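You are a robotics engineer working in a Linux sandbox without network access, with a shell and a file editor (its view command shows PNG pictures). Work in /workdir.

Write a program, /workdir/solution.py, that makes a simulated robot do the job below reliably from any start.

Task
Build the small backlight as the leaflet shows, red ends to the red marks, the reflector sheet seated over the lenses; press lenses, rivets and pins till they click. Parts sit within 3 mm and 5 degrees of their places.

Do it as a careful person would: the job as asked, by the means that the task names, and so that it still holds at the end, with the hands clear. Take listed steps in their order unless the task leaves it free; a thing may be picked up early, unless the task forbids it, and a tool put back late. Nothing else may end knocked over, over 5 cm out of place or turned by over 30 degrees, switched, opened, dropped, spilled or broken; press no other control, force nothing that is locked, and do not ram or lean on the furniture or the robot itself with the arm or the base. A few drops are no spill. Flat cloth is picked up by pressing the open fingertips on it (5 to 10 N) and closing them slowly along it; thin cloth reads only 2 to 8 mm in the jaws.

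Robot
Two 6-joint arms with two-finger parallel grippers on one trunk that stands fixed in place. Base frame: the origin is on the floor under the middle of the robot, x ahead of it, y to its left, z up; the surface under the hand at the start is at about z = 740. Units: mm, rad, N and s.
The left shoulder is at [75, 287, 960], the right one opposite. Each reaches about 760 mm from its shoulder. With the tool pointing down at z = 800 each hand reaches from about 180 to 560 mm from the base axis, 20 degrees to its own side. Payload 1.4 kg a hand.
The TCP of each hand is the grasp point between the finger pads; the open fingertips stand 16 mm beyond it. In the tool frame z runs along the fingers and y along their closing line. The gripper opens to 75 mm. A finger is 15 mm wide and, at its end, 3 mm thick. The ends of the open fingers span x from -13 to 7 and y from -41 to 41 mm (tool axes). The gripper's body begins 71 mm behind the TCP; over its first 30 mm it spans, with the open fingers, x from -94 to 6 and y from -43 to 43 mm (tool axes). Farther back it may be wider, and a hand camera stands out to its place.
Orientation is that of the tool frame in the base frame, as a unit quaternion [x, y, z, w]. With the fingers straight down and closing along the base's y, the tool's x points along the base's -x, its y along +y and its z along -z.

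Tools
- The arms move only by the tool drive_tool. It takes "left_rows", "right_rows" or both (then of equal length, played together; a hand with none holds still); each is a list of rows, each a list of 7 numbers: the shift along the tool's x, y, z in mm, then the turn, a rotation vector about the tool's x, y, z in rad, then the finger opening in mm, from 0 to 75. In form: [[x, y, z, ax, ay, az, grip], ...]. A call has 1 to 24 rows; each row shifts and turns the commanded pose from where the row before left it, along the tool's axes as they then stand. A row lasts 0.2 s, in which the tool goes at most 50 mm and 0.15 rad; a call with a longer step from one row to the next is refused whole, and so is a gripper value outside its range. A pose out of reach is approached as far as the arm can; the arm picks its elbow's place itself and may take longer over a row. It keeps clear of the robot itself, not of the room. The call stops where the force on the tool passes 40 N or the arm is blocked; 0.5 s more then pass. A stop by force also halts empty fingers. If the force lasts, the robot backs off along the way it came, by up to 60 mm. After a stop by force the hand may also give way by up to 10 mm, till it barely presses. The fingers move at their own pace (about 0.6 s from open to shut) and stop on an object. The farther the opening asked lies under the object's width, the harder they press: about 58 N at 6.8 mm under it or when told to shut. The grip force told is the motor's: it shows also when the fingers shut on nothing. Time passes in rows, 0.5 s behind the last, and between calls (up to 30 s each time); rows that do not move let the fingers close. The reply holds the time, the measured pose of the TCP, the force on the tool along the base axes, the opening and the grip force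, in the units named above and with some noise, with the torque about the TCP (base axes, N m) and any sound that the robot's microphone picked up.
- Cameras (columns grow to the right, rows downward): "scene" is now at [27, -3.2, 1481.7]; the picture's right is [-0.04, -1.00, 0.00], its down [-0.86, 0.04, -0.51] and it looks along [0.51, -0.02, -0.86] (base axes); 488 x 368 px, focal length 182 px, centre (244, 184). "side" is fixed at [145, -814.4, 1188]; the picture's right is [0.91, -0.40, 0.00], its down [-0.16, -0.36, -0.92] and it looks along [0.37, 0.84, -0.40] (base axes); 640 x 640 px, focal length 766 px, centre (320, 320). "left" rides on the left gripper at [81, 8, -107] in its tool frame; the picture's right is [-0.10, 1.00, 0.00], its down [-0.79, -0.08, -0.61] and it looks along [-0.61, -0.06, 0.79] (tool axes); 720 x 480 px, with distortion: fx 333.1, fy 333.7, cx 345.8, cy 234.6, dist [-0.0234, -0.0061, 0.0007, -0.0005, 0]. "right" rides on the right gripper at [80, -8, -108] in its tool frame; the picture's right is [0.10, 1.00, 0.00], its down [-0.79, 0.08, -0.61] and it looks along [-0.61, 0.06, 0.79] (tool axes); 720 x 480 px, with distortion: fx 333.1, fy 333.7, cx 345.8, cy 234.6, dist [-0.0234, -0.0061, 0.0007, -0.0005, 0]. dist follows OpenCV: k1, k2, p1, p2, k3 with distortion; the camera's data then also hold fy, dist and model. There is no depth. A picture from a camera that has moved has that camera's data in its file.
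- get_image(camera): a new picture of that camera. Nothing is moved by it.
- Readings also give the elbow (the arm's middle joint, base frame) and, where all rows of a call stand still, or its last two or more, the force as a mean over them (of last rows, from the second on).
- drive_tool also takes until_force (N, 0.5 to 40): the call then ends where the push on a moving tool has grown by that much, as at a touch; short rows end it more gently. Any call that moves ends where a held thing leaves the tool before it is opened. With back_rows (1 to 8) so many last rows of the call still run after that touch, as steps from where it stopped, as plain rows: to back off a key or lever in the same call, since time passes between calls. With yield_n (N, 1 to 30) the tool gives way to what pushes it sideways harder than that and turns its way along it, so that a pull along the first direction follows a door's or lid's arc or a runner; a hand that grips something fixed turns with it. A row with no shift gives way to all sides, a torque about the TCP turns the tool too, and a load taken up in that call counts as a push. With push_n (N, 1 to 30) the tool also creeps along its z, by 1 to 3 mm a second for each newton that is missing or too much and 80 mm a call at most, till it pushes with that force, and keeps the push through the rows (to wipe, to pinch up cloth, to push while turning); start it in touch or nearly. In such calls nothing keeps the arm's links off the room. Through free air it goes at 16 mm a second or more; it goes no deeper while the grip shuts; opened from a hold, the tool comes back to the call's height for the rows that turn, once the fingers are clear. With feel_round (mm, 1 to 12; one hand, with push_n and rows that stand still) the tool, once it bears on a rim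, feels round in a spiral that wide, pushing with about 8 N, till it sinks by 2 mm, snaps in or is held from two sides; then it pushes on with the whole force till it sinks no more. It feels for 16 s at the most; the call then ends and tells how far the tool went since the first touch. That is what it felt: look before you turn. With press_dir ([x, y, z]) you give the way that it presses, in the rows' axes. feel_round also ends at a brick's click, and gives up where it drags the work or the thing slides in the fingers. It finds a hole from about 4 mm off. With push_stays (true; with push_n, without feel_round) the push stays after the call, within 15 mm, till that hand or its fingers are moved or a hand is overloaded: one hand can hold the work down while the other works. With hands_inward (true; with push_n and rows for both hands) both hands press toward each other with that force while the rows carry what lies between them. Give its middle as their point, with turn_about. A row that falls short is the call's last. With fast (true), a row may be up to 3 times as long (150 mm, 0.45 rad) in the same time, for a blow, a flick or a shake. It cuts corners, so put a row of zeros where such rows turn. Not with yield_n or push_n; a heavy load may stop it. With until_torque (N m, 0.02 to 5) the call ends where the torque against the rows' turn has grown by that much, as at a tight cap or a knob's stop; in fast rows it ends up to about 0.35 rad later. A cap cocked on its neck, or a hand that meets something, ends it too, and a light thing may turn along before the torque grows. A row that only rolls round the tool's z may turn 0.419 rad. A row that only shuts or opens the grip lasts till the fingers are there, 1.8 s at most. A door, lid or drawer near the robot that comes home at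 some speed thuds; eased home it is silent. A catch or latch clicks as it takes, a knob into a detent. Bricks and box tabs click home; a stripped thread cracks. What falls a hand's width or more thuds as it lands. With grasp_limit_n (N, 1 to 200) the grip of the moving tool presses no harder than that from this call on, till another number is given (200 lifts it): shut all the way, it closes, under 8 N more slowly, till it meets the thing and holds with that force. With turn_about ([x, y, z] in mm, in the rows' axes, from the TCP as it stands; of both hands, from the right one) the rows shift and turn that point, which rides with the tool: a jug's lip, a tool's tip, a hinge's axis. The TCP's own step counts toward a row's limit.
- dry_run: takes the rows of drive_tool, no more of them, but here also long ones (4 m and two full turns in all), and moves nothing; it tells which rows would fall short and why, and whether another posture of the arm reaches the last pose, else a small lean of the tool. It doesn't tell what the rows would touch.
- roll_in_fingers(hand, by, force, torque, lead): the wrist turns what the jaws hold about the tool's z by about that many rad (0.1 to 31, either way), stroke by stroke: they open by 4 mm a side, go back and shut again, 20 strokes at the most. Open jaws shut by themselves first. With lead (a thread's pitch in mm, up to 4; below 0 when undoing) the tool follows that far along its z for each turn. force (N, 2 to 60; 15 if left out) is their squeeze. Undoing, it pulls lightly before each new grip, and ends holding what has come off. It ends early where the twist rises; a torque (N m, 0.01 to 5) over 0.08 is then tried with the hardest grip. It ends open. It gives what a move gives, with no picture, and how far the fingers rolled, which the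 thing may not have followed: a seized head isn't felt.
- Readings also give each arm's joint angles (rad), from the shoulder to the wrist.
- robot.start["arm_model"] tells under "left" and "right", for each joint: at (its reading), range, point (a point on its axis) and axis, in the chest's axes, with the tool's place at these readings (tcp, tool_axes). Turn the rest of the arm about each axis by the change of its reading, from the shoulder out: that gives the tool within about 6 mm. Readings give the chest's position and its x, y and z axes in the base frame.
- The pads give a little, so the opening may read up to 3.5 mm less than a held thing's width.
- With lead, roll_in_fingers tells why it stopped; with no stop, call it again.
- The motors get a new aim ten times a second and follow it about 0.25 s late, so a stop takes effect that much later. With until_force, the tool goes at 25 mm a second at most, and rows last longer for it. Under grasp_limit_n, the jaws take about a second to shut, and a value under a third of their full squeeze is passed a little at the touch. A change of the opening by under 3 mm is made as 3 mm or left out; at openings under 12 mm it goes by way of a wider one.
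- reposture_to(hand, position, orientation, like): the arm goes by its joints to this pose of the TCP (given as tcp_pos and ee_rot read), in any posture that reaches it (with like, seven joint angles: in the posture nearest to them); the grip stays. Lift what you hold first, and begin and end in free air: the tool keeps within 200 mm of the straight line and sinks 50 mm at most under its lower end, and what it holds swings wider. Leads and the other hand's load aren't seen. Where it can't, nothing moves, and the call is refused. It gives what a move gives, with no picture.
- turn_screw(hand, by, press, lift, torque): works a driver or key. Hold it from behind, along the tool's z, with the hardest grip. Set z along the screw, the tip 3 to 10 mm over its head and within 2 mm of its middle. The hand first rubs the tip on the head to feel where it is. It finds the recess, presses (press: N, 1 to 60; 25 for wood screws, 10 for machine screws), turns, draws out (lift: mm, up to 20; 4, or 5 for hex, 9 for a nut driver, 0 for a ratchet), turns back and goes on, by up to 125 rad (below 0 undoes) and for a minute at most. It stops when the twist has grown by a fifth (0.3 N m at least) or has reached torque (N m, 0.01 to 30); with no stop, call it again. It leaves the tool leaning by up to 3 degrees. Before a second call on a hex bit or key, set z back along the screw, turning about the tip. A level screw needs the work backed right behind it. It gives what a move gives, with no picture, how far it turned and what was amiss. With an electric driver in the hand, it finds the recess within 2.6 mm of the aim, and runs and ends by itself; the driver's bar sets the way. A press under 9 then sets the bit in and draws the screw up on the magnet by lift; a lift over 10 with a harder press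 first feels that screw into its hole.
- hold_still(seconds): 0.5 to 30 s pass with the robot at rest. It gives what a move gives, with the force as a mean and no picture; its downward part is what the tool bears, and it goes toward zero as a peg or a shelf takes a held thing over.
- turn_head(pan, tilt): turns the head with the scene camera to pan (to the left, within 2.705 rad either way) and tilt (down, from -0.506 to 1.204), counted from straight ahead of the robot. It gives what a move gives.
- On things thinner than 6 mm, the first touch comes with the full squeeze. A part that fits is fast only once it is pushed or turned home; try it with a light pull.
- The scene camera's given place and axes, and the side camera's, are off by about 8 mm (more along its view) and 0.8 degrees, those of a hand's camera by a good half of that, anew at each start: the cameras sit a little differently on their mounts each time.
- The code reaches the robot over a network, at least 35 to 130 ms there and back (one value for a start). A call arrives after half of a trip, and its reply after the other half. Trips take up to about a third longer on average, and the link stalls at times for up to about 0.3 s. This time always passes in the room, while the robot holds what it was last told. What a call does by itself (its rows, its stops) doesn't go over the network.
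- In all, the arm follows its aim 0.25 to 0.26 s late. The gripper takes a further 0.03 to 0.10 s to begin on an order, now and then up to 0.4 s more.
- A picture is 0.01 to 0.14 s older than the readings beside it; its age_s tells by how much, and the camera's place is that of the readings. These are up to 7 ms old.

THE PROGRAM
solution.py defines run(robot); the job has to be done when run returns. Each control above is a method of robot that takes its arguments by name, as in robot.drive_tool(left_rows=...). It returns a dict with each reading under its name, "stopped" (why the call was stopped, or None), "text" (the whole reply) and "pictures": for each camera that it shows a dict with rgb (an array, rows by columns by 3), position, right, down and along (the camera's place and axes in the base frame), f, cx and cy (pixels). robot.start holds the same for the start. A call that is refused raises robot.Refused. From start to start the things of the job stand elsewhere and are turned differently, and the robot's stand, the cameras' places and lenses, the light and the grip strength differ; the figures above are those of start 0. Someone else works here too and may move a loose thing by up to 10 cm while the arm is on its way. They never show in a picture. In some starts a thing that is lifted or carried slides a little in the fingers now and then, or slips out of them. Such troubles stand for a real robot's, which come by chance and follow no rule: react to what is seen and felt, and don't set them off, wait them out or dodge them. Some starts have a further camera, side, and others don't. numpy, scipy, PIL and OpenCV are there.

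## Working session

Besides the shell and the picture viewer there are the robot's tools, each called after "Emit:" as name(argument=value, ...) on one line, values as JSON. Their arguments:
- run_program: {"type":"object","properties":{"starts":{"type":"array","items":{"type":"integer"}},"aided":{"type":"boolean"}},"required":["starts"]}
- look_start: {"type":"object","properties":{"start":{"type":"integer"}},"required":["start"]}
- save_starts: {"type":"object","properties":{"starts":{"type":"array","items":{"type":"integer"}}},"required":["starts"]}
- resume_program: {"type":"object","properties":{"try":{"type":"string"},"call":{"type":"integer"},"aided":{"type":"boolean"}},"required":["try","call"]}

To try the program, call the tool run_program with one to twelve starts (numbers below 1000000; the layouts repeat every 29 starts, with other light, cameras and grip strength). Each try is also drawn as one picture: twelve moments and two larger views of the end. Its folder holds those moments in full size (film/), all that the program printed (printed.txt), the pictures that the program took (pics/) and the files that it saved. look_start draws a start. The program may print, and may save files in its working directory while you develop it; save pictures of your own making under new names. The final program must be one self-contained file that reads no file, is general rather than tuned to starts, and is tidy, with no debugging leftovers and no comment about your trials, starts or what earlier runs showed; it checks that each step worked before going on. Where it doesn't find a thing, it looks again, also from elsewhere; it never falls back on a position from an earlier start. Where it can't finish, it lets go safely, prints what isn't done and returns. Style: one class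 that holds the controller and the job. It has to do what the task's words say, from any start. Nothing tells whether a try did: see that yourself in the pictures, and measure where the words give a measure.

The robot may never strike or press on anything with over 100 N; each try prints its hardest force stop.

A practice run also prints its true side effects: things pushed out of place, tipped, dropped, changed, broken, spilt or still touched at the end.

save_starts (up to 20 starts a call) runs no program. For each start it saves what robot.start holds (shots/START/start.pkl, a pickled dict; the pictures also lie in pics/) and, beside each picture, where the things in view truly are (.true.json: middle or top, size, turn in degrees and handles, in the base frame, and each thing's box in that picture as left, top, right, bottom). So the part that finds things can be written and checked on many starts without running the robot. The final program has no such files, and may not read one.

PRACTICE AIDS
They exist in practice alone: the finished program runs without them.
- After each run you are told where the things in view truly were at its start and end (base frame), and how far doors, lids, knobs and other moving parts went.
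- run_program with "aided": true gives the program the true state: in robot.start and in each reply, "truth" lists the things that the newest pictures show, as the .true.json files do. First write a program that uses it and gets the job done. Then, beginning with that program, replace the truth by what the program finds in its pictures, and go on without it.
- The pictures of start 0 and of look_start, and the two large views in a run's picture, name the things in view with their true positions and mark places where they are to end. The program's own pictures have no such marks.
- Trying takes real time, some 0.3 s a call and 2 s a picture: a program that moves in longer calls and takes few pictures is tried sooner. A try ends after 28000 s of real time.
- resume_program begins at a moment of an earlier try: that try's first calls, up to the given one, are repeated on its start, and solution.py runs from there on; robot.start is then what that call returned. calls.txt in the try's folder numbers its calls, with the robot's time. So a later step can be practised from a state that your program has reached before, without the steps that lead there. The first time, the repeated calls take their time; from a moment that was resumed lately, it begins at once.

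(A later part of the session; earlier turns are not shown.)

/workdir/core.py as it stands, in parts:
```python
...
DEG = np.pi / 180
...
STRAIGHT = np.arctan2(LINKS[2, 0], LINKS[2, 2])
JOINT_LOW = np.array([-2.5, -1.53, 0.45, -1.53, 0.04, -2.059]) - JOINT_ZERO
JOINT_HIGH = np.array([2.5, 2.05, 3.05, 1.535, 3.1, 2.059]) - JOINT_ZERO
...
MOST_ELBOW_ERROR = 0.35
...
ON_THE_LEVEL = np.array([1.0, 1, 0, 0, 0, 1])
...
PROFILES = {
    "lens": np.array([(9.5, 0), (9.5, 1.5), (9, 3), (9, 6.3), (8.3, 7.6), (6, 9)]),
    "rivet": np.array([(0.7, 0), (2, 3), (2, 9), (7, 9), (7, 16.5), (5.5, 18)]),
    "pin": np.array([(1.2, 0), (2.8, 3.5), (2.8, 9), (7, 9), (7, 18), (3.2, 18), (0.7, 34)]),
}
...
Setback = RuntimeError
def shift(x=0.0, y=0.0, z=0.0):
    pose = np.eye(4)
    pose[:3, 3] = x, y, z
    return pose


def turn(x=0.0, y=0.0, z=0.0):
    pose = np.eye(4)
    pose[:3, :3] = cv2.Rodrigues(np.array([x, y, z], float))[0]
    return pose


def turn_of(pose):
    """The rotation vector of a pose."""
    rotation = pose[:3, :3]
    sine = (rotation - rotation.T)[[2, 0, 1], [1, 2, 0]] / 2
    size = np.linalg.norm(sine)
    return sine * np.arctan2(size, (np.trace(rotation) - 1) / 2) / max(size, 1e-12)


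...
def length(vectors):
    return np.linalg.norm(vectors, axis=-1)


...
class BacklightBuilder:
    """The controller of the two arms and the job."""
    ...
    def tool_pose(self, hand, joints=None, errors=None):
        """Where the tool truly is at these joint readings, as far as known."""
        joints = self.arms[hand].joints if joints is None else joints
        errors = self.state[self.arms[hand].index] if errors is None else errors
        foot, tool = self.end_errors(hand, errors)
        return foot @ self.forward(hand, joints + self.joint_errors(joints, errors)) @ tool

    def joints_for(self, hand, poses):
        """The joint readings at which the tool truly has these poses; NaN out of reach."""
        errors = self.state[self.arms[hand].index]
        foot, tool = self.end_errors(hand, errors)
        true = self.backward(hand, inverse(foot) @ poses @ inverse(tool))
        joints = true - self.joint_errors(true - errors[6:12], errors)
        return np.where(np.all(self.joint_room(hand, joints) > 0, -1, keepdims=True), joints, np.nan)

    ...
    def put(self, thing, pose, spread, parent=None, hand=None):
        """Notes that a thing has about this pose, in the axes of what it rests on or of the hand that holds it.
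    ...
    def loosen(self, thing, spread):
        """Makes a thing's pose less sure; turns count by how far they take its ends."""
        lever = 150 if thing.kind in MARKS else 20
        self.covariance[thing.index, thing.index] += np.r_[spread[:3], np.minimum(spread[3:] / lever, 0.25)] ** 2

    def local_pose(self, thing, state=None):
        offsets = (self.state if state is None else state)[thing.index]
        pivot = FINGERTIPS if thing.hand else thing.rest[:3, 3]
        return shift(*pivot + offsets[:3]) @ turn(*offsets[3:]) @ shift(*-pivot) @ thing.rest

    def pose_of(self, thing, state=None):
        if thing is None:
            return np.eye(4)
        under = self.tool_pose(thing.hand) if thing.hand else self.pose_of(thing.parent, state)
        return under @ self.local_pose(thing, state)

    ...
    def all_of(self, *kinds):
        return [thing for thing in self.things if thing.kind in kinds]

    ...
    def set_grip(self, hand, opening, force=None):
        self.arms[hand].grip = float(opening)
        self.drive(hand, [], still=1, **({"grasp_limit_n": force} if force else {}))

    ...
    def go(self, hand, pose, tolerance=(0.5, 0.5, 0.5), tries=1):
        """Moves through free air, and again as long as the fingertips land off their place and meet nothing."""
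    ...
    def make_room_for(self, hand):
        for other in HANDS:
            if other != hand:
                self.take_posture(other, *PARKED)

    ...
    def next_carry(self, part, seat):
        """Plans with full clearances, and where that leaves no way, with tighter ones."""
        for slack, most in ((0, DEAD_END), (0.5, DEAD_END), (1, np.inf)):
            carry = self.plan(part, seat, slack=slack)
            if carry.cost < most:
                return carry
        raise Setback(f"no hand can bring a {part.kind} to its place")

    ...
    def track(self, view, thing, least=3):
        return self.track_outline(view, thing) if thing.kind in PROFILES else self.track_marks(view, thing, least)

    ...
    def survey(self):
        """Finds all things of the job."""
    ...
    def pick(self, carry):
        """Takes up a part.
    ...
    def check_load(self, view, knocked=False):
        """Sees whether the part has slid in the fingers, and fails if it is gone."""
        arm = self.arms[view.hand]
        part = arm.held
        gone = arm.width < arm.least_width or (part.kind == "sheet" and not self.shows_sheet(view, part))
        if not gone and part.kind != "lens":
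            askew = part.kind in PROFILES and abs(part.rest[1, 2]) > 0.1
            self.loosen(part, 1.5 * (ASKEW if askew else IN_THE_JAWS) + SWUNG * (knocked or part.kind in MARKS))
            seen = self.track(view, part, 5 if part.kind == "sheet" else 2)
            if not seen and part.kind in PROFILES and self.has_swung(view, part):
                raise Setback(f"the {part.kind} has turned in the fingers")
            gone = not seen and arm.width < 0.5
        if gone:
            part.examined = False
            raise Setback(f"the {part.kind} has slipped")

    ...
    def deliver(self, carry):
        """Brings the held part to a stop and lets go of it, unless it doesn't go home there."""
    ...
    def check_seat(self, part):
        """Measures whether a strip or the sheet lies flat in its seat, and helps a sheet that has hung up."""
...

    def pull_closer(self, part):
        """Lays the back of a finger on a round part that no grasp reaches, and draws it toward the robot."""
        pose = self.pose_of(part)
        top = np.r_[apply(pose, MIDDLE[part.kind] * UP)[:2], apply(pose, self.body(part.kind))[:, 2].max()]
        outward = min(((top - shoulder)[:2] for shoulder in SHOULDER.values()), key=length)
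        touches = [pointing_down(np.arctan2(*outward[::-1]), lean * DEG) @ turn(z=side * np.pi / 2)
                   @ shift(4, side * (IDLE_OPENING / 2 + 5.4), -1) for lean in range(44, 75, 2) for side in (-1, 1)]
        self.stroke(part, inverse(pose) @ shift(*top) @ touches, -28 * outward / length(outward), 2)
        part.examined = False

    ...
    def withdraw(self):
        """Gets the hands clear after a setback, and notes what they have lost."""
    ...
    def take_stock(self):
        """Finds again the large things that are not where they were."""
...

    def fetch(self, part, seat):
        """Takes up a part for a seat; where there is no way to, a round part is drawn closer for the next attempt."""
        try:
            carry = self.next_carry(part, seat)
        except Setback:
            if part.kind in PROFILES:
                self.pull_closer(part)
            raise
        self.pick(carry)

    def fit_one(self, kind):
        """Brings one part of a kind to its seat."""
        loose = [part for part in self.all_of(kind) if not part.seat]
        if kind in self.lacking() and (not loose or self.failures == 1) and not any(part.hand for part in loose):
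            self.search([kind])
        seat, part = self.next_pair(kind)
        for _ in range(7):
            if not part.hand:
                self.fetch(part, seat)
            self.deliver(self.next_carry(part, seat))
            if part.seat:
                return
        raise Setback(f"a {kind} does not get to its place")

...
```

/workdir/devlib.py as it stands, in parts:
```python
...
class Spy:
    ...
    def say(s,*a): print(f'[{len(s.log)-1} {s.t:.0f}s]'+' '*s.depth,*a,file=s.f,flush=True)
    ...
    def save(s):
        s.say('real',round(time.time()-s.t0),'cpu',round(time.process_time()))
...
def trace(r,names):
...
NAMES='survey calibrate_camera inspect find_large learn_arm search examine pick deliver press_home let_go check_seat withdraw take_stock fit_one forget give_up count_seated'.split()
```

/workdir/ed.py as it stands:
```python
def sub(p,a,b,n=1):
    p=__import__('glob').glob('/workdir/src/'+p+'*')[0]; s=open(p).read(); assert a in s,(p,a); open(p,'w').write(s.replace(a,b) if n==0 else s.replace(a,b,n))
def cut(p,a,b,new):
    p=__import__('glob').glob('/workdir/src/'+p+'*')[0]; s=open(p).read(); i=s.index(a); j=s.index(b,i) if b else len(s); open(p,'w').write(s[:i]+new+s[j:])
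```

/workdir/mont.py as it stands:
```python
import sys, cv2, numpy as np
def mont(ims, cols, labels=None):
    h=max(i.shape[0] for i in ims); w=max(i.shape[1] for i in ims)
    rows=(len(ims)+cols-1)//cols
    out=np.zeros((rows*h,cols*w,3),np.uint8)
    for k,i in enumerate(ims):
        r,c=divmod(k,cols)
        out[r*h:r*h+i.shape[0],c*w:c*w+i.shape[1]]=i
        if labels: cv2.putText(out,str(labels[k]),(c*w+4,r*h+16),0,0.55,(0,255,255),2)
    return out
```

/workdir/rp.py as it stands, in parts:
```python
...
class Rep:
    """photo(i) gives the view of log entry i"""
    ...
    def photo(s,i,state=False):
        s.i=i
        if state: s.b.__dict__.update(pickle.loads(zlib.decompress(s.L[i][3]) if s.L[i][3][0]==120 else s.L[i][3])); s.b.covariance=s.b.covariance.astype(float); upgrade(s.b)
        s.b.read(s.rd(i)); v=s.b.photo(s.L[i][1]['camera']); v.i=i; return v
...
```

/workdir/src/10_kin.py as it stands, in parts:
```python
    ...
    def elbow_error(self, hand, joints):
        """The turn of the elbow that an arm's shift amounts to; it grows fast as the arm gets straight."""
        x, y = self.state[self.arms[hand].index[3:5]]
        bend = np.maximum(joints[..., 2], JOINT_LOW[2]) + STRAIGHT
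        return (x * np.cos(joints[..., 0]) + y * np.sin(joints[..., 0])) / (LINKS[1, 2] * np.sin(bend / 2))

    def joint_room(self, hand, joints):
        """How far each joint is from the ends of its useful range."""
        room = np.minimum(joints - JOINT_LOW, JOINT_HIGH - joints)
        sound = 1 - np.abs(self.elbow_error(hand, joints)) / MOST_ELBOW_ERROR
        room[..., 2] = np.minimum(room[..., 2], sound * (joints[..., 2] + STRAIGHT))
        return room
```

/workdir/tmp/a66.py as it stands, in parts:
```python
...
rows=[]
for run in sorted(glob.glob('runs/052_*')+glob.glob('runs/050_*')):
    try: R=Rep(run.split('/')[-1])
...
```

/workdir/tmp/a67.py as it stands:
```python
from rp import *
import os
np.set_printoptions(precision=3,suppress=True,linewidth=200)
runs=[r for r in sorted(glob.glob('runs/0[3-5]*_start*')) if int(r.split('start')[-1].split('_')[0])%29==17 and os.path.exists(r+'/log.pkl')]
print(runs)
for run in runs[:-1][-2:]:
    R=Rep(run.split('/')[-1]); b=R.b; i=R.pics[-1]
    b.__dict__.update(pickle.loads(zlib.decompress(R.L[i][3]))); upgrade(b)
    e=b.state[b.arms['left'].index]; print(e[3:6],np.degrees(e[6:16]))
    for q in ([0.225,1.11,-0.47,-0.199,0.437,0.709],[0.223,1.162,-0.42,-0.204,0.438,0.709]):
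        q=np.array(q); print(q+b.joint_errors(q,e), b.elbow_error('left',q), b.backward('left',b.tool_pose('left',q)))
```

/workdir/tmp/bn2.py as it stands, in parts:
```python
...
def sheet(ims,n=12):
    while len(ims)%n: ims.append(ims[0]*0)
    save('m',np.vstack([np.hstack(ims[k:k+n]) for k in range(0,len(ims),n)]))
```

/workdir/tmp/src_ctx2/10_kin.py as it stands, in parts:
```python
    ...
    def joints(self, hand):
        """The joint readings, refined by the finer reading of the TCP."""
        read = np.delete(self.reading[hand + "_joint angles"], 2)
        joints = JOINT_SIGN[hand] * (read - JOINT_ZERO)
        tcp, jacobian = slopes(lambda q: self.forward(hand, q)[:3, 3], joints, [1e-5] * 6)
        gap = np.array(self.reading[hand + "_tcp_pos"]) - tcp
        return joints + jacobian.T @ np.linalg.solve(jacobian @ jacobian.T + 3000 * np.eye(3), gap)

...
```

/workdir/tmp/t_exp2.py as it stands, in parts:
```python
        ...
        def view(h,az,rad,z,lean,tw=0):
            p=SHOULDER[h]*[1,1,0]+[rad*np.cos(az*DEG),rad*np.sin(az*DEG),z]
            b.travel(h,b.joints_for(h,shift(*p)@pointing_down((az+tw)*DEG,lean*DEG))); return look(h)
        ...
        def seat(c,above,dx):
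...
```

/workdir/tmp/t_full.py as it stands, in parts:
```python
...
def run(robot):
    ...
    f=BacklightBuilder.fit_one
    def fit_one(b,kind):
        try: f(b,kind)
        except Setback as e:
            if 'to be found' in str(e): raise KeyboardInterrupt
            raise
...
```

```bash
cd /workdir && cat > tmp/e65.py <<'E'
from ed import *
cut('10_','    def joint_room(',None,'''    def joint_room(self, hand, joints):
        """How far each joint is from the ends of its useful range; the wrist meets its stop by its true angle."""
        room, elbow = np.minimum(joints - JOINT_LOW, JOINT_HIGH - joints), self.elbow_error(hand, joints)
        wrist = joints[..., 3] + self.state[self.arms[hand].index[9]] + elbow / 2
        room[..., 2] = np.minimum(room[..., 2], (1 - np.abs(elbow) / MOST_ELBOW_ERROR) * (joints[..., 2] + STRAIGHT))
        room[..., 3] = np.minimum(room[..., 3], JOINT_HIGH[3] - wrist)
        return room

''')
sub('60_','gone = not seen and arm.width < 0.5','gone = not seen and part.kind in PROFILES and arm.width < 0.5')
sub('60_','''    def pull_closer(self, part):''','''    def settle(self, sheet, seat):
        """Takes a sheet that has fallen into the pan for placed, and sees that it comes to lie in its seat."""
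        pose = inverse(self.pose_of(self.pan)) @ self.pose_of(sheet)
        self.put(sheet, shift(*seat) @ turn(z=np.pi * (pose[0, 0] < 0)), ON_THE_LEVEL, self.pan)
        self.state[sheet.index] = np.r_[(pose - sheet.rest)[:3, 3], turn_of(pose @ inverse(sheet.rest))]
        sheet.seat = seat
        self.check_seat(sheet)

    def pull_closer(self, part):''')
cut('60_','    def fetch(','    def fit_one(','''    def fetch(self, part, seat):
        """Takes up a part for a seat; one that no grasp reaches is moved by stroking it."""
        try:
            carry = self.next_carry(part, seat)
        except Setback:
            if part.kind == "sheet" and length((self.pose_of(part) - self.pose_of(self.pan))[:2, 3]) < 40:
                return self.settle(part, seat)
            if part.kind in PROFILES:
                self.pull_closer(part)
            raise
        self.pick(carry)

''')
sub('60_','''                self.fetch(part, seat)
            self.deliver(self.next_carry(part, seat))
''','''                self.fetch(part, seat)
            if part.hand:
                self.deliver(self.next_carry(part, seat))
''')
E
tail -c 300 src/10_kin.py | cat -A | tail -4; PYTHONPATH=. python3 tmp/e65.py && cat tmp/t_full.py && cat build.py
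```

```text
        sound = 1 - np.abs(self.elbow_error(hand, joints)) / MOST_ELBOW_ERROR$
        room[..., 2] = np.minimum(room[..., 2], sound * (joints[..., 2] + STRAIGHT))$
        return room$
$
_run=run
def run(robot):
    global MOST_FAILURES
    MOST_FAILURES=4
    r=Spy(robot); trace(r,NAMES)
    f=BacklightBuilder.fit_one
    def fit_one(b,kind):
        try: f(b,kind)
        except Setback as e:
            if 'to be found' in str(e): raise KeyboardInterrupt
            raise
    BacklightBuilder.fit_one=fit_one
    try: _run(r)
    except KeyboardInterrupt: print('dev stop')
    except Exception: r.say(traceback.format_exc()); print(traceback.format_exc())
    r.save()
import glob,sys
s=''.join(open(f).read() for f in sorted(glob.glob('/workdir/src/*.py')))
open('/workdir/core.py','w').write(s)
if len(sys.argv)>1:
    s+='\n'+open('/workdir/devlib.py').read()+'\n'+open(sys.argv[1]).read()
open('/workdir/solution.py','w').write(s)
```

```bash
cd /workdir && cat > tmp/t_drop.py <<'E'
def run(robot):
    r=Spy(robot); trace(r,NAMES)
    b=r.b=BacklightBuilder(r)
    try:
        b.survey()
        f=b.check_load; n=[0]
        def check_load(view,knocked=False):
            s=b.all_of('sheet')[0]
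            if not n[0] and length((b.pose_of(s)-b.pose_of(b.pan))[:2,3])<30:
                n[0]=1; b.go(view.hand,shift(9,-8,0)@b.tool_pose(view.hand)); b.set_grip(view.hand,20); s.examined=False
                raise Setback('test drop')
            return f(view,knocked)
        b.check_load=check_load
        for k in range(4):
            try:
                if b.failures: b.withdraw(); b.take_stock()
                b.fit_one('sheet'); print('seated'); break
            except Setback as e: print('Setback',e); b.failures+=1; b.setbacks+=1
        b.make_room_for(None)
    except Exception: r.say(traceback.format_exc()); print(traceback.format_exc())
    r.save()
E
cat >> tmp/a67.py <<'E'
    print(b.joint_room('left',q), b.joint_room('left',np.array([q,q]))[:,3], b.joints_for('left',b.tool_pose('left',q)))
E
PYTHONPATH=.:$PYTHONPATH python3 tmp/a67.py | tail -1; python3 build.py tmp/t_drop.py
```

```text
[ 2.277  0.888  0.353 -0.065  1.091  1.35 ] [-0.065 -0.065] [nan nan nan nan nan nan]
```

Emit:
run_program(starts=[1002,1003], aided=true)

```text
start 1002: the program ran to its end; ended at 246 s after 104 calls; force stops 0; side effects: bl sheet is still touched; picture: runs/056_start1002/film.png
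truly, at the start (base frame, mm): small backlight pan middle [473.0, 83.0, 759.0], turned -89.0 degrees; short backlight strip middle [436.0, -177.0, 765.0], turned 0.0 degrees; short backlight strip middle [436.0, -227.0, 765.0], turned 0.0 degrees; small reflector sheet middle [553.0, 408.0, 753.0], turned 7.0 degrees; clip-on lens middle [291.0, -284.0, 765.0], turned -90.0 degrees; clip-on lens middle [333.0, -284.0, 765.0], turned -90.0 degrees; clip-on lens middle [375.0, -284.0, 765.0], turned -90.0 degrees; clip-on lens middle [417.0, -284.0, 765.0], turned -90.0 degrees; clip-on lens middle [291.0, -334.0, 765.0], turned -90.0 degrees; clip-on lens middle [333.0, -334.0, 765.0], turned -90.0 degrees; clip-on lens middle [375.0, -334.0, 765.0], turned -90.0 degrees; clip-on lens middle [417.0, -334.0, 765.0], turned -90.0 degrees; push rivet middle [762.0, -349.0, 749.0], turned 98.0 degrees; push rivet middle [632.0, -416.0, 749.0], turned -136.0 degrees; push rivet middle [607.0, -289.0, 752.0], turned -116.0 degrees; push rivet middle [395.0, -134.0, 749.0], turned 104.0 degrees
truly, at the end (base frame, mm): small backlight pan middle [473.0, 83.0, 759.0], turned -89.0 degrees; short backlight strip middle [436.0, -177.0, 765.0], turned 0.0 degrees; short backlight strip middle [436.0, -227.0, 765.0], turned 0.0 degrees; small reflector sheet middle [473.0, 83.0, 806.0], turned -89.0 degrees; clip-on lens middle [291.0, -284.0, 765.0], turned -90.0 degrees; clip-on lens middle [333.0, -284.0, 765.0], turned -90.0 degrees; clip-on lens middle [375.0, -284.0, 765.0], turned -90.0 degrees; clip-on lens middle [417.0, -284.0, 765.0], turned -90.0 degrees; clip-on lens middle [291.0, -334.0, 765.0], turned -90.0 degrees; clip-on lens middle [333.0, -334.0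, 765.0], turned -90.0 degrees; clip-on lens middle [375.0, -334.0, 765.0], turned -90.0 degrees; clip-on lens middle [417.0, -334.0, 765.0], turned -90.0 degrees; push rivet middle [762.0, -349.0, 749.0], turned 98.0 degrees; push rivet middle [632.0, -416.0, 749.0], turned -136.0 degrees; push rivet middle [607.0, -289.0, 752.0], turned -116.0 degrees; push rivet middle [395.0, -134.0, 749.0], turned 104.0 degrees
Setback test drop
Traceback (most recent call last):
  File "solution.py", line 2101, in run
    b.fit_one('sheet'); print('seated'); break
    ~~~~~~~~~^^^^^^^^^
  File "solution.py", line 2060, in g
    try: return f(b,*a,**k)
                ~^^^^^^^^^^
  File "solution.py", line 1963, in fit_one
    self.deliver(self.next_carry(part, seat))
    ~~~~~~~~~~~~^^^^^^^^^^^^^^^^^^^^^^^^^^^^^
  File "solution.py", line 2060, in g
    try: return f(b,*a,**k)
                ~^^^^^^^^^^
  File "solution.py", line 1721, in deliver
    self.check_load(self.approach(hand, target, lambda: tool(stop.above), 30))
    ~~~~~~~~~~~~~~~^^^^^^^^^^^^^^^^^^^^^^^^^^^^^^^^^^^^^^^^^^^^^^^^^^^^^^^^^^^
  File "solution.py", line 2096, in check_load
    return f(view,knocked)
  File "solution.py", line 2071, in g
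    c=before(b,*a,**k); o=f(b,*a,**k); after(b,o,c,*a,**k); return o
                                       ~~~~~^^^^^^^^^^^^^^
TypeError: trace.<locals>.loaded() takes 4 positional arguments but 5 were given

start 1003: the program ran to its end; ended at 169 s after 69 calls; force stops 0; side effects: bl sheet is still touched; picture: runs/056_start1003/film.png
truly, at the start (base frame, mm): small backlight pan middle [457.0, 170.0, 759.0], turned 12.0 degrees; short backlight strip middle [428.0, -108.0, 765.0], turned 0.0 degrees; short backlight strip middle [428.0, -158.0, 765.0], turned 0.0 degrees; small reflector sheet middle [470.0, 468.0, 753.0], turned -10.0 degrees; clip-on lens middle [284.0, -216.0, 765.0], turned -90.0 degrees; clip-on lens middle [326.0, -216.0, 765.0], turned -90.0 degrees; clip-on lens middle [368.0, -216.0, 765.0], turned -90.0 degrees; clip-on lens middle [410.0, -215.0, 765.0], turned -90.0 degrees; clip-on lens middle [284.0, -266.0, 765.0], turned -90.0 degrees; clip-on lens middle [326.0, -266.0, 765.0], turned -90.0 degrees; clip-on lens middle [368.0, -266.0, 765.0], turned -90.0 degrees; clip-on lens middle [410.0, -265.0, 765.0], turned -90.0 degrees; push rivet middle [315.0, -352.0, 749.0], turned -11.0 degrees; push rivet middle [659.0, -257.0, 749.0], turned -51.0 degrees; push rivet middle [293.0, -1.0, 749.0], turned 80.0 degrees; push rivet middle [543.0, -346.0, 749.0], turned -57.0 degrees
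truly, at the end (base frame, mm): small backlight pan middle [457.0, 170.0, 759.0], turned 12.0 degrees; short backlight strip middle [428.0, -108.0, 765.0], turned 0.0 degrees; short backlight strip middle [428.0, -158.0, 765.0], turned 0.0 degrees; small reflector sheet middle [469.0, 469.0, 794.0], turned -10.0 degrees; clip-on lens middle [284.0, -216.0, 765.0], turned -90.0 degrees; clip-on lens middle [326.0, -216.0, 765.0], turned -90.0 degrees; clip-on lens middle [368.0, -216.0, 765.0], turned -90.0 degrees; clip-on lens middle [410.0, -215.0, 765.0], turned -90.0 degrees; clip-on lens middle [284.0, -266.0, 765.0], turned -90.0 degrees; clip-on lens middle [326.0, -266.0, 765.0], turned -90.0 degrees; clip-on lens middle [368.0, -266.0, 765.0], turned -90.0 degrees; clip-on lens middle [410.0, -265.0, 765.0], turned -90.0 degrees; push rivet middle [315.0, -352.0, 749.0], turned -11.0 degrees; push rivet middle [659.0, -257.0, 749.0], turned -51.0 degrees; push rivet middle [293.0, -1.0, 749.0], turned 80.0 degrees; push rivet middle [543.0, -346.0, 749.0], turned -57.0 degrees
Traceback (most recent call last):
  File "solution.py", line 2101, in run
    b.fit_one('sheet'); print('seated'); break
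    ~~~~~~~~~^^^^^^^^^
  File "solution.py", line 2060, in g
    try: return f(b,*a,**k)
                ~^^^^^^^^^^
  File "solution.py", line 1961, in fit_one
    self.fetch(part, seat)
    ~~~~~~~~~~^^^^^^^^^^^^
  File "solution.py", line 1951, in fetch
    self.pick(carry)
    ~~~~~~~~~^^^^^^^
  File "solution.py", line 2060, in g
    try: return f(b,*a,**k)
                ~^^^^^^^^^^
  File "solution.py", line 1669, in pick
    self.check_load(self.look(hand))
    ~~~~~~~~~~~~~~~^^^^^^^^^^^^^^^^^
  File "solution.py", line 2096, in check_load
    return f(view,knocked)
  File "solution.py", line 2071, in g
    c=before(b,*a,**k); o=f(b,*a,**k); after(b,o,c,*a,**k); return o
                                       ~~~~~^^^^^^^^^^^^^^
TypeError: trace.<locals>.loaded() takes 4 positional arguments but 5 were given
```

```bash
cd /workdir && grep -v -e look -e Trace runs/056_start1002/dev.txt | cut -c1-200 | tail -42 | head -24; sed -i 's/return f(view,knocked)/return f(view)/; s/shift(9,-8,0)@b.tool_pose(view.hand)/shift(4,-4,-25)@b.tool_pose(view.hand)/' tmp/t_drop.py; python3 build.py tmp/t_drop.py
```

```text
[84 214s]  find_large sheet#10[481.   74.4 740. ]y0t0 rec
[84 214s]   inspect sheet#10[495.   75.  747.7]y92t0
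[86 220s] fit_one sheet
[86 220s]  pick left sheet#10[479.7  77.1 756.2]y92t0 cost6.0 lean51 -> (0.0, 0.0, 11.0)
[89 230s]     mv [375.5  73.5 787. ] miss [0.7 0.9 2.2] F [-0.36 -0.56  1.78] w 13.0
[91 232s]     mv [391.1  73.9 774.1] miss [ 2.  -0.1  3.3] F [-1.12 -0.21  3.67] w 13.0
[92 233s]     mv [391.1  73.9 774.1] miss [ 1.9 -0.5  2.8] F [-1.41  0.33  4.88] w 12.7
[93 234s]     mv [391.1  73.9 774.1] miss [ 1.9 -0.2  2.7] F [-0.52 -1.31  4.14] w 12.7
[94 235s]     mv [391.1  73.9 774.1] miss [ 1.7 -0.3  2.7] F [ 0.49 -1.12  4.33] w 12.7
[95 236s]     mv [391.1  73.9 774.1] miss [ 1.8 -0.4  2.7] F [ 0.39 -0.01  3.26] w 12.7
[96 237s]     mv [391.1  73.9 774.1] miss [ 1.7 -0.2  2.5] F [ 0.78 -1.09  3.53] w 12.7
[97 238s]     mv [391.1  73.9 774.1] miss [ 1.3 -0.7  2.4] F [-0.23 -0.71  5.8 ] w 12.7
[98 240s]     mv [391.1  73.9 774.1] miss [ 1.7 -0.2  2.4] F [-0.28 -1.09  4.87] w 12.7
[99 241s]     mv [391.1  73.9 774.1] miss [ 1.7 -0.5  2.5] F [ 0.5  -1.81  3.99] w 12.7
[100 242s]     mv [391.1  73.9 774.1] miss [ 1.7 -0.5  2.5] F [ 0.93 -1.81  4.34] w 12.7
[101 243s]     grip (0, 25) 0.0 [389.3  73.8 772.1]
[102 244s]     mv [389.3  73.8 812.1] miss [-5.6  2.3 -9. ] F [ 0.87 -0.79 -2.19] w 0.0
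[102 244s]  deliver left sheet#10[470.8  78.3 780.4]y91t3 cost2.3 lean51 -> (0.0, 0.0, 11.0)
[104 246s]   EXC TypeError('trace.<locals>.loaded() takes 4 positional arguments but 5 were given')
  File "solution.py", line 2101, in run
    b.fit_one('sheet'); print('seated'); break
    ~~~~~~~~~^^^^^^^^^
  File "solution.py", line 2060, in g
    try: return f(b,*a,**k)
```

Emit:
run_program(starts=[1002,1003], aided=true)

```text
start 1002: the program ran to its end; ended at 233 s after 90 calls; force stops 0; side effects: none; picture: runs/057_start1002/film.png
truly, at the start (base frame, mm): small backlight pan middle [473.0, 83.0, 759.0], turned -89.0 degrees; short backlight strip middle [436.0, -177.0, 765.0], turned 0.0 degrees; short backlight strip middle [436.0, -227.0, 765.0], turned 0.0 degrees; small reflector sheet middle [553.0, 408.0, 753.0], turned 7.0 degrees; clip-on lens middle [291.0, -284.0, 765.0], turned -90.0 degrees; clip-on lens middle [333.0, -284.0, 765.0], turned -90.0 degrees; clip-on lens middle [375.0, -284.0, 765.0], turned -90.0 degrees; clip-on lens middle [417.0, -284.0, 765.0], turned -90.0 degrees; clip-on lens middle [291.0, -334.0, 765.0], turned -90.0 degrees; clip-on lens middle [333.0, -334.0, 765.0], turned -90.0 degrees; clip-on lens middle [375.0, -334.0, 765.0], turned -90.0 degrees; clip-on lens middle [417.0, -334.0, 765.0], turned -90.0 degrees; push rivet middle [762.0, -349.0, 749.0], turned 98.0 degrees; push rivet middle [632.0, -416.0, 749.0], turned -136.0 degrees; push rivet middle [607.0, -289.0, 752.0], turned -116.0 degrees; push rivet middle [395.0, -134.0, 749.0], turned 104.0 degrees
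truly, at the end (base frame, mm): small backlight pan middle [473.0, 83.0, 759.0], turned -89.0 degrees; short backlight strip middle [436.0, -177.0, 765.0], turned 0.0 degrees; short backlight strip middle [436.0, -227.0, 765.0], turned 0.0 degrees; small reflector sheet middle [474.0, 81.0, 764.0], turned -89.0 degrees; clip-on lens middle [291.0, -284.0, 765.0], turned -90.0 degrees; clip-on lens middle [333.0, -284.0, 765.0], turned -90.0 degrees; clip-on lens middle [375.0, -284.0, 765.0], turned -90.0 degrees; clip-on lens middle [417.0, -284.0, 765.0], turned -90.0 degrees; clip-on lens middle [291.0, -334.0, 765.0], turned -90.0 degrees; clip-on lens middle [333.0, -334.0, 765.0], turned -90.0 degrees; clip-on lens middle [375.0, -334.0, 765.0], turned -90.0 degrees; clip-on lens middle [417.0, -334.0, 765.0], turned -90.0 degrees; push rivet middle [762.0, -349.0, 749.0], turned 98.0 degrees; push rivet middle [632.0, -416.0, 749.0], turned -136.0 degrees; push rivet middle [607.0, -289.0, 752.0], turned -116.0 degrees; push rivet middle [395.0, -134.0, 749.0], turned 104.0 degrees
Setback test drop
seated

start 1003: the program ran to its end; ended at 206 s after 93 calls; force stops 0; side effects: none; picture: runs/057_start1003/film.png
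truly, at the start (base frame, mm): small backlight pan middle [457.0, 170.0, 759.0], turned 12.0 degrees; short backlight strip middle [428.0, -108.0, 765.0], turned 0.0 degrees; short backlight strip middle [428.0, -158.0, 765.0], turned 0.0 degrees; small reflector sheet middle [470.0, 468.0, 753.0], turned -10.0 degrees; clip-on lens middle [284.0, -216.0, 765.0], turned -90.0 degrees; clip-on lens middle [326.0, -216.0, 765.0], turned -90.0 degrees; clip-on lens middle [368.0, -216.0, 765.0], turned -90.0 degrees; clip-on lens middle [410.0, -215.0, 765.0], turned -90.0 degrees; clip-on lens middle [284.0, -266.0, 765.0], turned -90.0 degrees; clip-on lens middle [326.0, -266.0, 765.0], turned -90.0 degrees; clip-on lens middle [368.0, -266.0, 765.0], turned -90.0 degrees; clip-on lens middle [410.0, -265.0, 765.0], turned -90.0 degrees; push rivet middle [315.0, -352.0, 749.0], turned -11.0 degrees; push rivet middle [659.0, -257.0, 749.0], turned -51.0 degrees; push rivet middle [293.0, -1.0, 749.0], turned 80.0 degrees; push rivet middle [543.0, -346.0, 749.0], turned -57.0 degrees
truly, at the end (base frame, mm): small backlight pan middle [457.0, 170.0, 759.0], turned 12.0 degrees; short backlight strip middle [428.0, -108.0, 765.0], turned 0.0 degrees; short backlight strip middle [428.0, -158.0, 765.0], turned 0.0 degrees; small reflector sheet middle [459.0, 169.0, 765.0], turned 12.0 degrees; clip-on lens middle [284.0, -216.0, 765.0], turned -90.0 degrees; clip-on lens middle [326.0, -216.0, 765.0], turned -90.0 degrees; clip-on lens middle [368.0, -216.0, 765.0], turned -90.0 degrees; clip-on lens middle [410.0, -215.0, 765.0], turned -90.0 degrees; clip-on lens middle [284.0, -266.0, 765.0], turned -90.0 degrees; clip-on lens middle [326.0, -266.0,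 765.0], turned -90.0 degrees; clip-on lens middle [368.0, -266.0, 765.0], turned -90.0 degrees; clip-on lens middle [410.0, -265.0, 765.0], turned -90.0 degrees; push rivet middle [315.0, -352.0, 749.0], turned -11.0 degrees; push rivet middle [659.0, -257.0, 749.0], turned -51.0 degrees; push rivet middle [293.0, -1.0, 749.0], turned 80.0 degrees; push rivet middle [543.0, -346.0, 749.0], turned -57.0 degrees
Setback test drop
seated
```

```bash
cd /workdir && python3 build.py && grep -h -e settle -e check_seat -e pat_down -e "pick " runs/057_*/dev.txt | cut -c1-150; cat > tmp/a68.py <<'E'
from rp import *
np.set_printoptions(precision=1,suppress=True,linewidth=200)
for run in sorted(glob.glob('runs/052_*')+glob.glob('runs/050_*')):
    R=Rep(run.split('/')[-1]); b=R.b; out=[]; first=None
    for i,e in enumerate(R.L):
        t={x['name'].split()[-1]:x for x in e[2].get('truth') or []}
        if 'pan' in t and 'sheet' in t:
            d=np.subtract(t['sheet']['centre'],t['pan']['centre'])
            if length(d)<9:
                first=first or i
                d=tuple((turn(z=-t['pan']['yaw']*DEG)[:3,:3]@d)[:2].round(1).tolist())
                if not out or out[-1]!=d: out.append(d)
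    est=[]
    if first:
        P=[k for k in R.pics if k>=first]
        for i in (P[0],P[-1]):
            v=R.photo(i,True); s=b.all_of('sheet')[0]
            if s.parent is None: continue
            b.loosen(s,np.array([3,3,1,0,0,2.])); b.track(v,b.pan); b.track(v,s); b.track(v,b.pan)
            est.append(b.local_pose(s)[:2,3])
    print(run[-3:],out[:1],out[-3:],est)
E
time PYTHONPATH=.:$PYTHONPATH python3 tmp/a68.py
```

```text
[66 178s]  pick left sheet#10[554.4 407.5 740. ]y7t0 cost9.4 lean57 -> (0.0, 0.0, 11.0)
[87 223s]  check_seat sheet#10[474.5  80.2 751.9]y-89t0
[53 130s]  pick left sheet#10[471.3 469.  740. ]y170t0 cost16.4 lean57 -> [465. 531. 740.]
[70 163s]  pick left sheet#10[465. 531. 740.]y-150t0 cost3.8 lean52 -> (0.0, 0.0, 11.0)
[90 197s]  check_seat sheet#10[460.5 170.1 751.7]y11t0
319 [(1.9, -1.1)] [(0.0, 0.0), (1.0, -0.0), (0.0, 0.0)] [array([ 0.7, -0.7]), array([-0.8,  0.2])]
321 [(3.4, -1.3)] [(2.7, 1.6), (2.9, 0.7), (1.9, 0.4)] [array([ 0.8, -0.1]), array([0.5, 0.7])]
324 [(2.0, 0.1)] [(1.1, -0.9), (1.0, 0.1), (0.1, -2.0)] [array([-0.1, -0.7]), array([-0.6, -1.7])]
326 [(1.0, -1.0)] [(1.0, -1.0), (1.0, -0.0)] [array([-0.8, -0.3]), array([-1.1, -0.8])]
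328 [(0.9, -1.1)] [(0.9, -1.1)] [array([ 0. , -1.2]), array([ 0. , -1.2])]
330 [(1.1, 0.9)] [(1.1, 0.9), (2.0, -0.2), (2.1, 0.8)] [array([-0.6,  0.8]), array([0.3, 1.3])]
332 [(2.0, 1.0)] [(1.0, -1.0), (2.0, 0.0), (2.0, 1.0)] [array([0.1, 0.8]), array([0.1, 0.6])]
333 [(2.0, -0.0)] [(2.0, -1.0), (2.0, -0.0), (2.0, -1.0)] [array([ 0.3, -0.4]), array([-0.4,  0. ])]
335 [(1.0, -1.0)] [(1.0, -1.0), (-0.0, -1.0), (1.0, -1.0)] [array([-0.1, -1. ]), array([ 0.3, -1.2])]
340 [(1.0, -0.0)] [(1.0, -0.0), (1.0, -1.0), (1.0, -0.0)] [array([ 0.1, -0.8]), array([ 0. , -0.7])]
344 [(2.1, -0.8)] [(1.1, -0.9), (0.9, 1.1), (1.0, 0.1)] [array([-0.2, -0.6]), array([-0.5, -0.1])]
345 [(1.0, 0.2)] [(1.0, 0.2), (1.8, 1.4)] [array([-0. ,  0.5]), array([-0. ,  0.4])]
349 [(1.0, 1.0)] [(1.0, 1.0), (1.0, -0.0), (2.0, -0.0)] [array([-0. , -0.1]), array([ 0.1, -0.3])]
351 [(-0.0, 1.0)] [(-0.0, 1.0), (-0.0, 2.0)] [array([-0.9,  0.4]), array([-1.2,  1. ])]
354 [(3.1, -0.8)] [(1.9, 1.1), (0.9, 1.1), (1.1, -0.9)] [array([ 0.6, -0.5]), array([-0.7, -0.5])]
356 [(1.1, 0.9)] [(1.1, 0.9), (1.0, -0.1)] [array([-0.1, -0.3]), array([-0.3, -0. ])]
357 [(0.9, -1.1)] [(1.0, -0.1), (0.9, -1.1), (-0.1, -1.0)] [array([ 0.1, -0.9]), array([-0.8, -0.5])]
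358 [(1.0, -1.0)] [(1.0, -1.0), (2.0, 0.0)] [array([-0.4, -0.9]), array([-0.1, -0.2])]
360 [(1.0, 0.0)] [(1.0, 0.0), (1.0, -1.0)] [array([-0.6, -0.2]), array([-0.8, -0.1])]
361 [(1.0, 1.0)] [(2.0, 2.0), (2.0, 1.0), (2.0, 2.0)] [array([0. , 0.4]), array([0. , 1.2])]
363 [(-0.0, -1.0)] [(-0.0, -1.0)] [array([-0.7, -0.5]), array([-0.8, -0.8])]
372 [(3.0, 0.8)] [(3.0, 0.8), (2.9, -1.2), (3.0, 0.8)] [array([0.9, 0.1]), array([1.6, 0.7])]
373 [(2.1, -0.8)] [(2.1, -0.8), (1.1, -0.9)] [array([-0.2, -0.6]), array([-0.3, -1. ])]
374 [(1.0, 0.2)] [(1.0, 0.2), (0.8, 1.2)] [array([-0.4,  0.5]), array([-0.7,  1.6])]
real	0m20.068s
user	0m25.788s
sys	0m2.520s
```

```bash
cd /workdir && python3 build.py && rm -rf src_058 && cp -r src src_058 && awk 'length>120' solution.py | wc -l && python3 -c "import solution" && grep -c Spy solution.py; df -h /workdir | tail -1
```

```text
0
0
/dev/vda        252G   23G   60G  28% /
```

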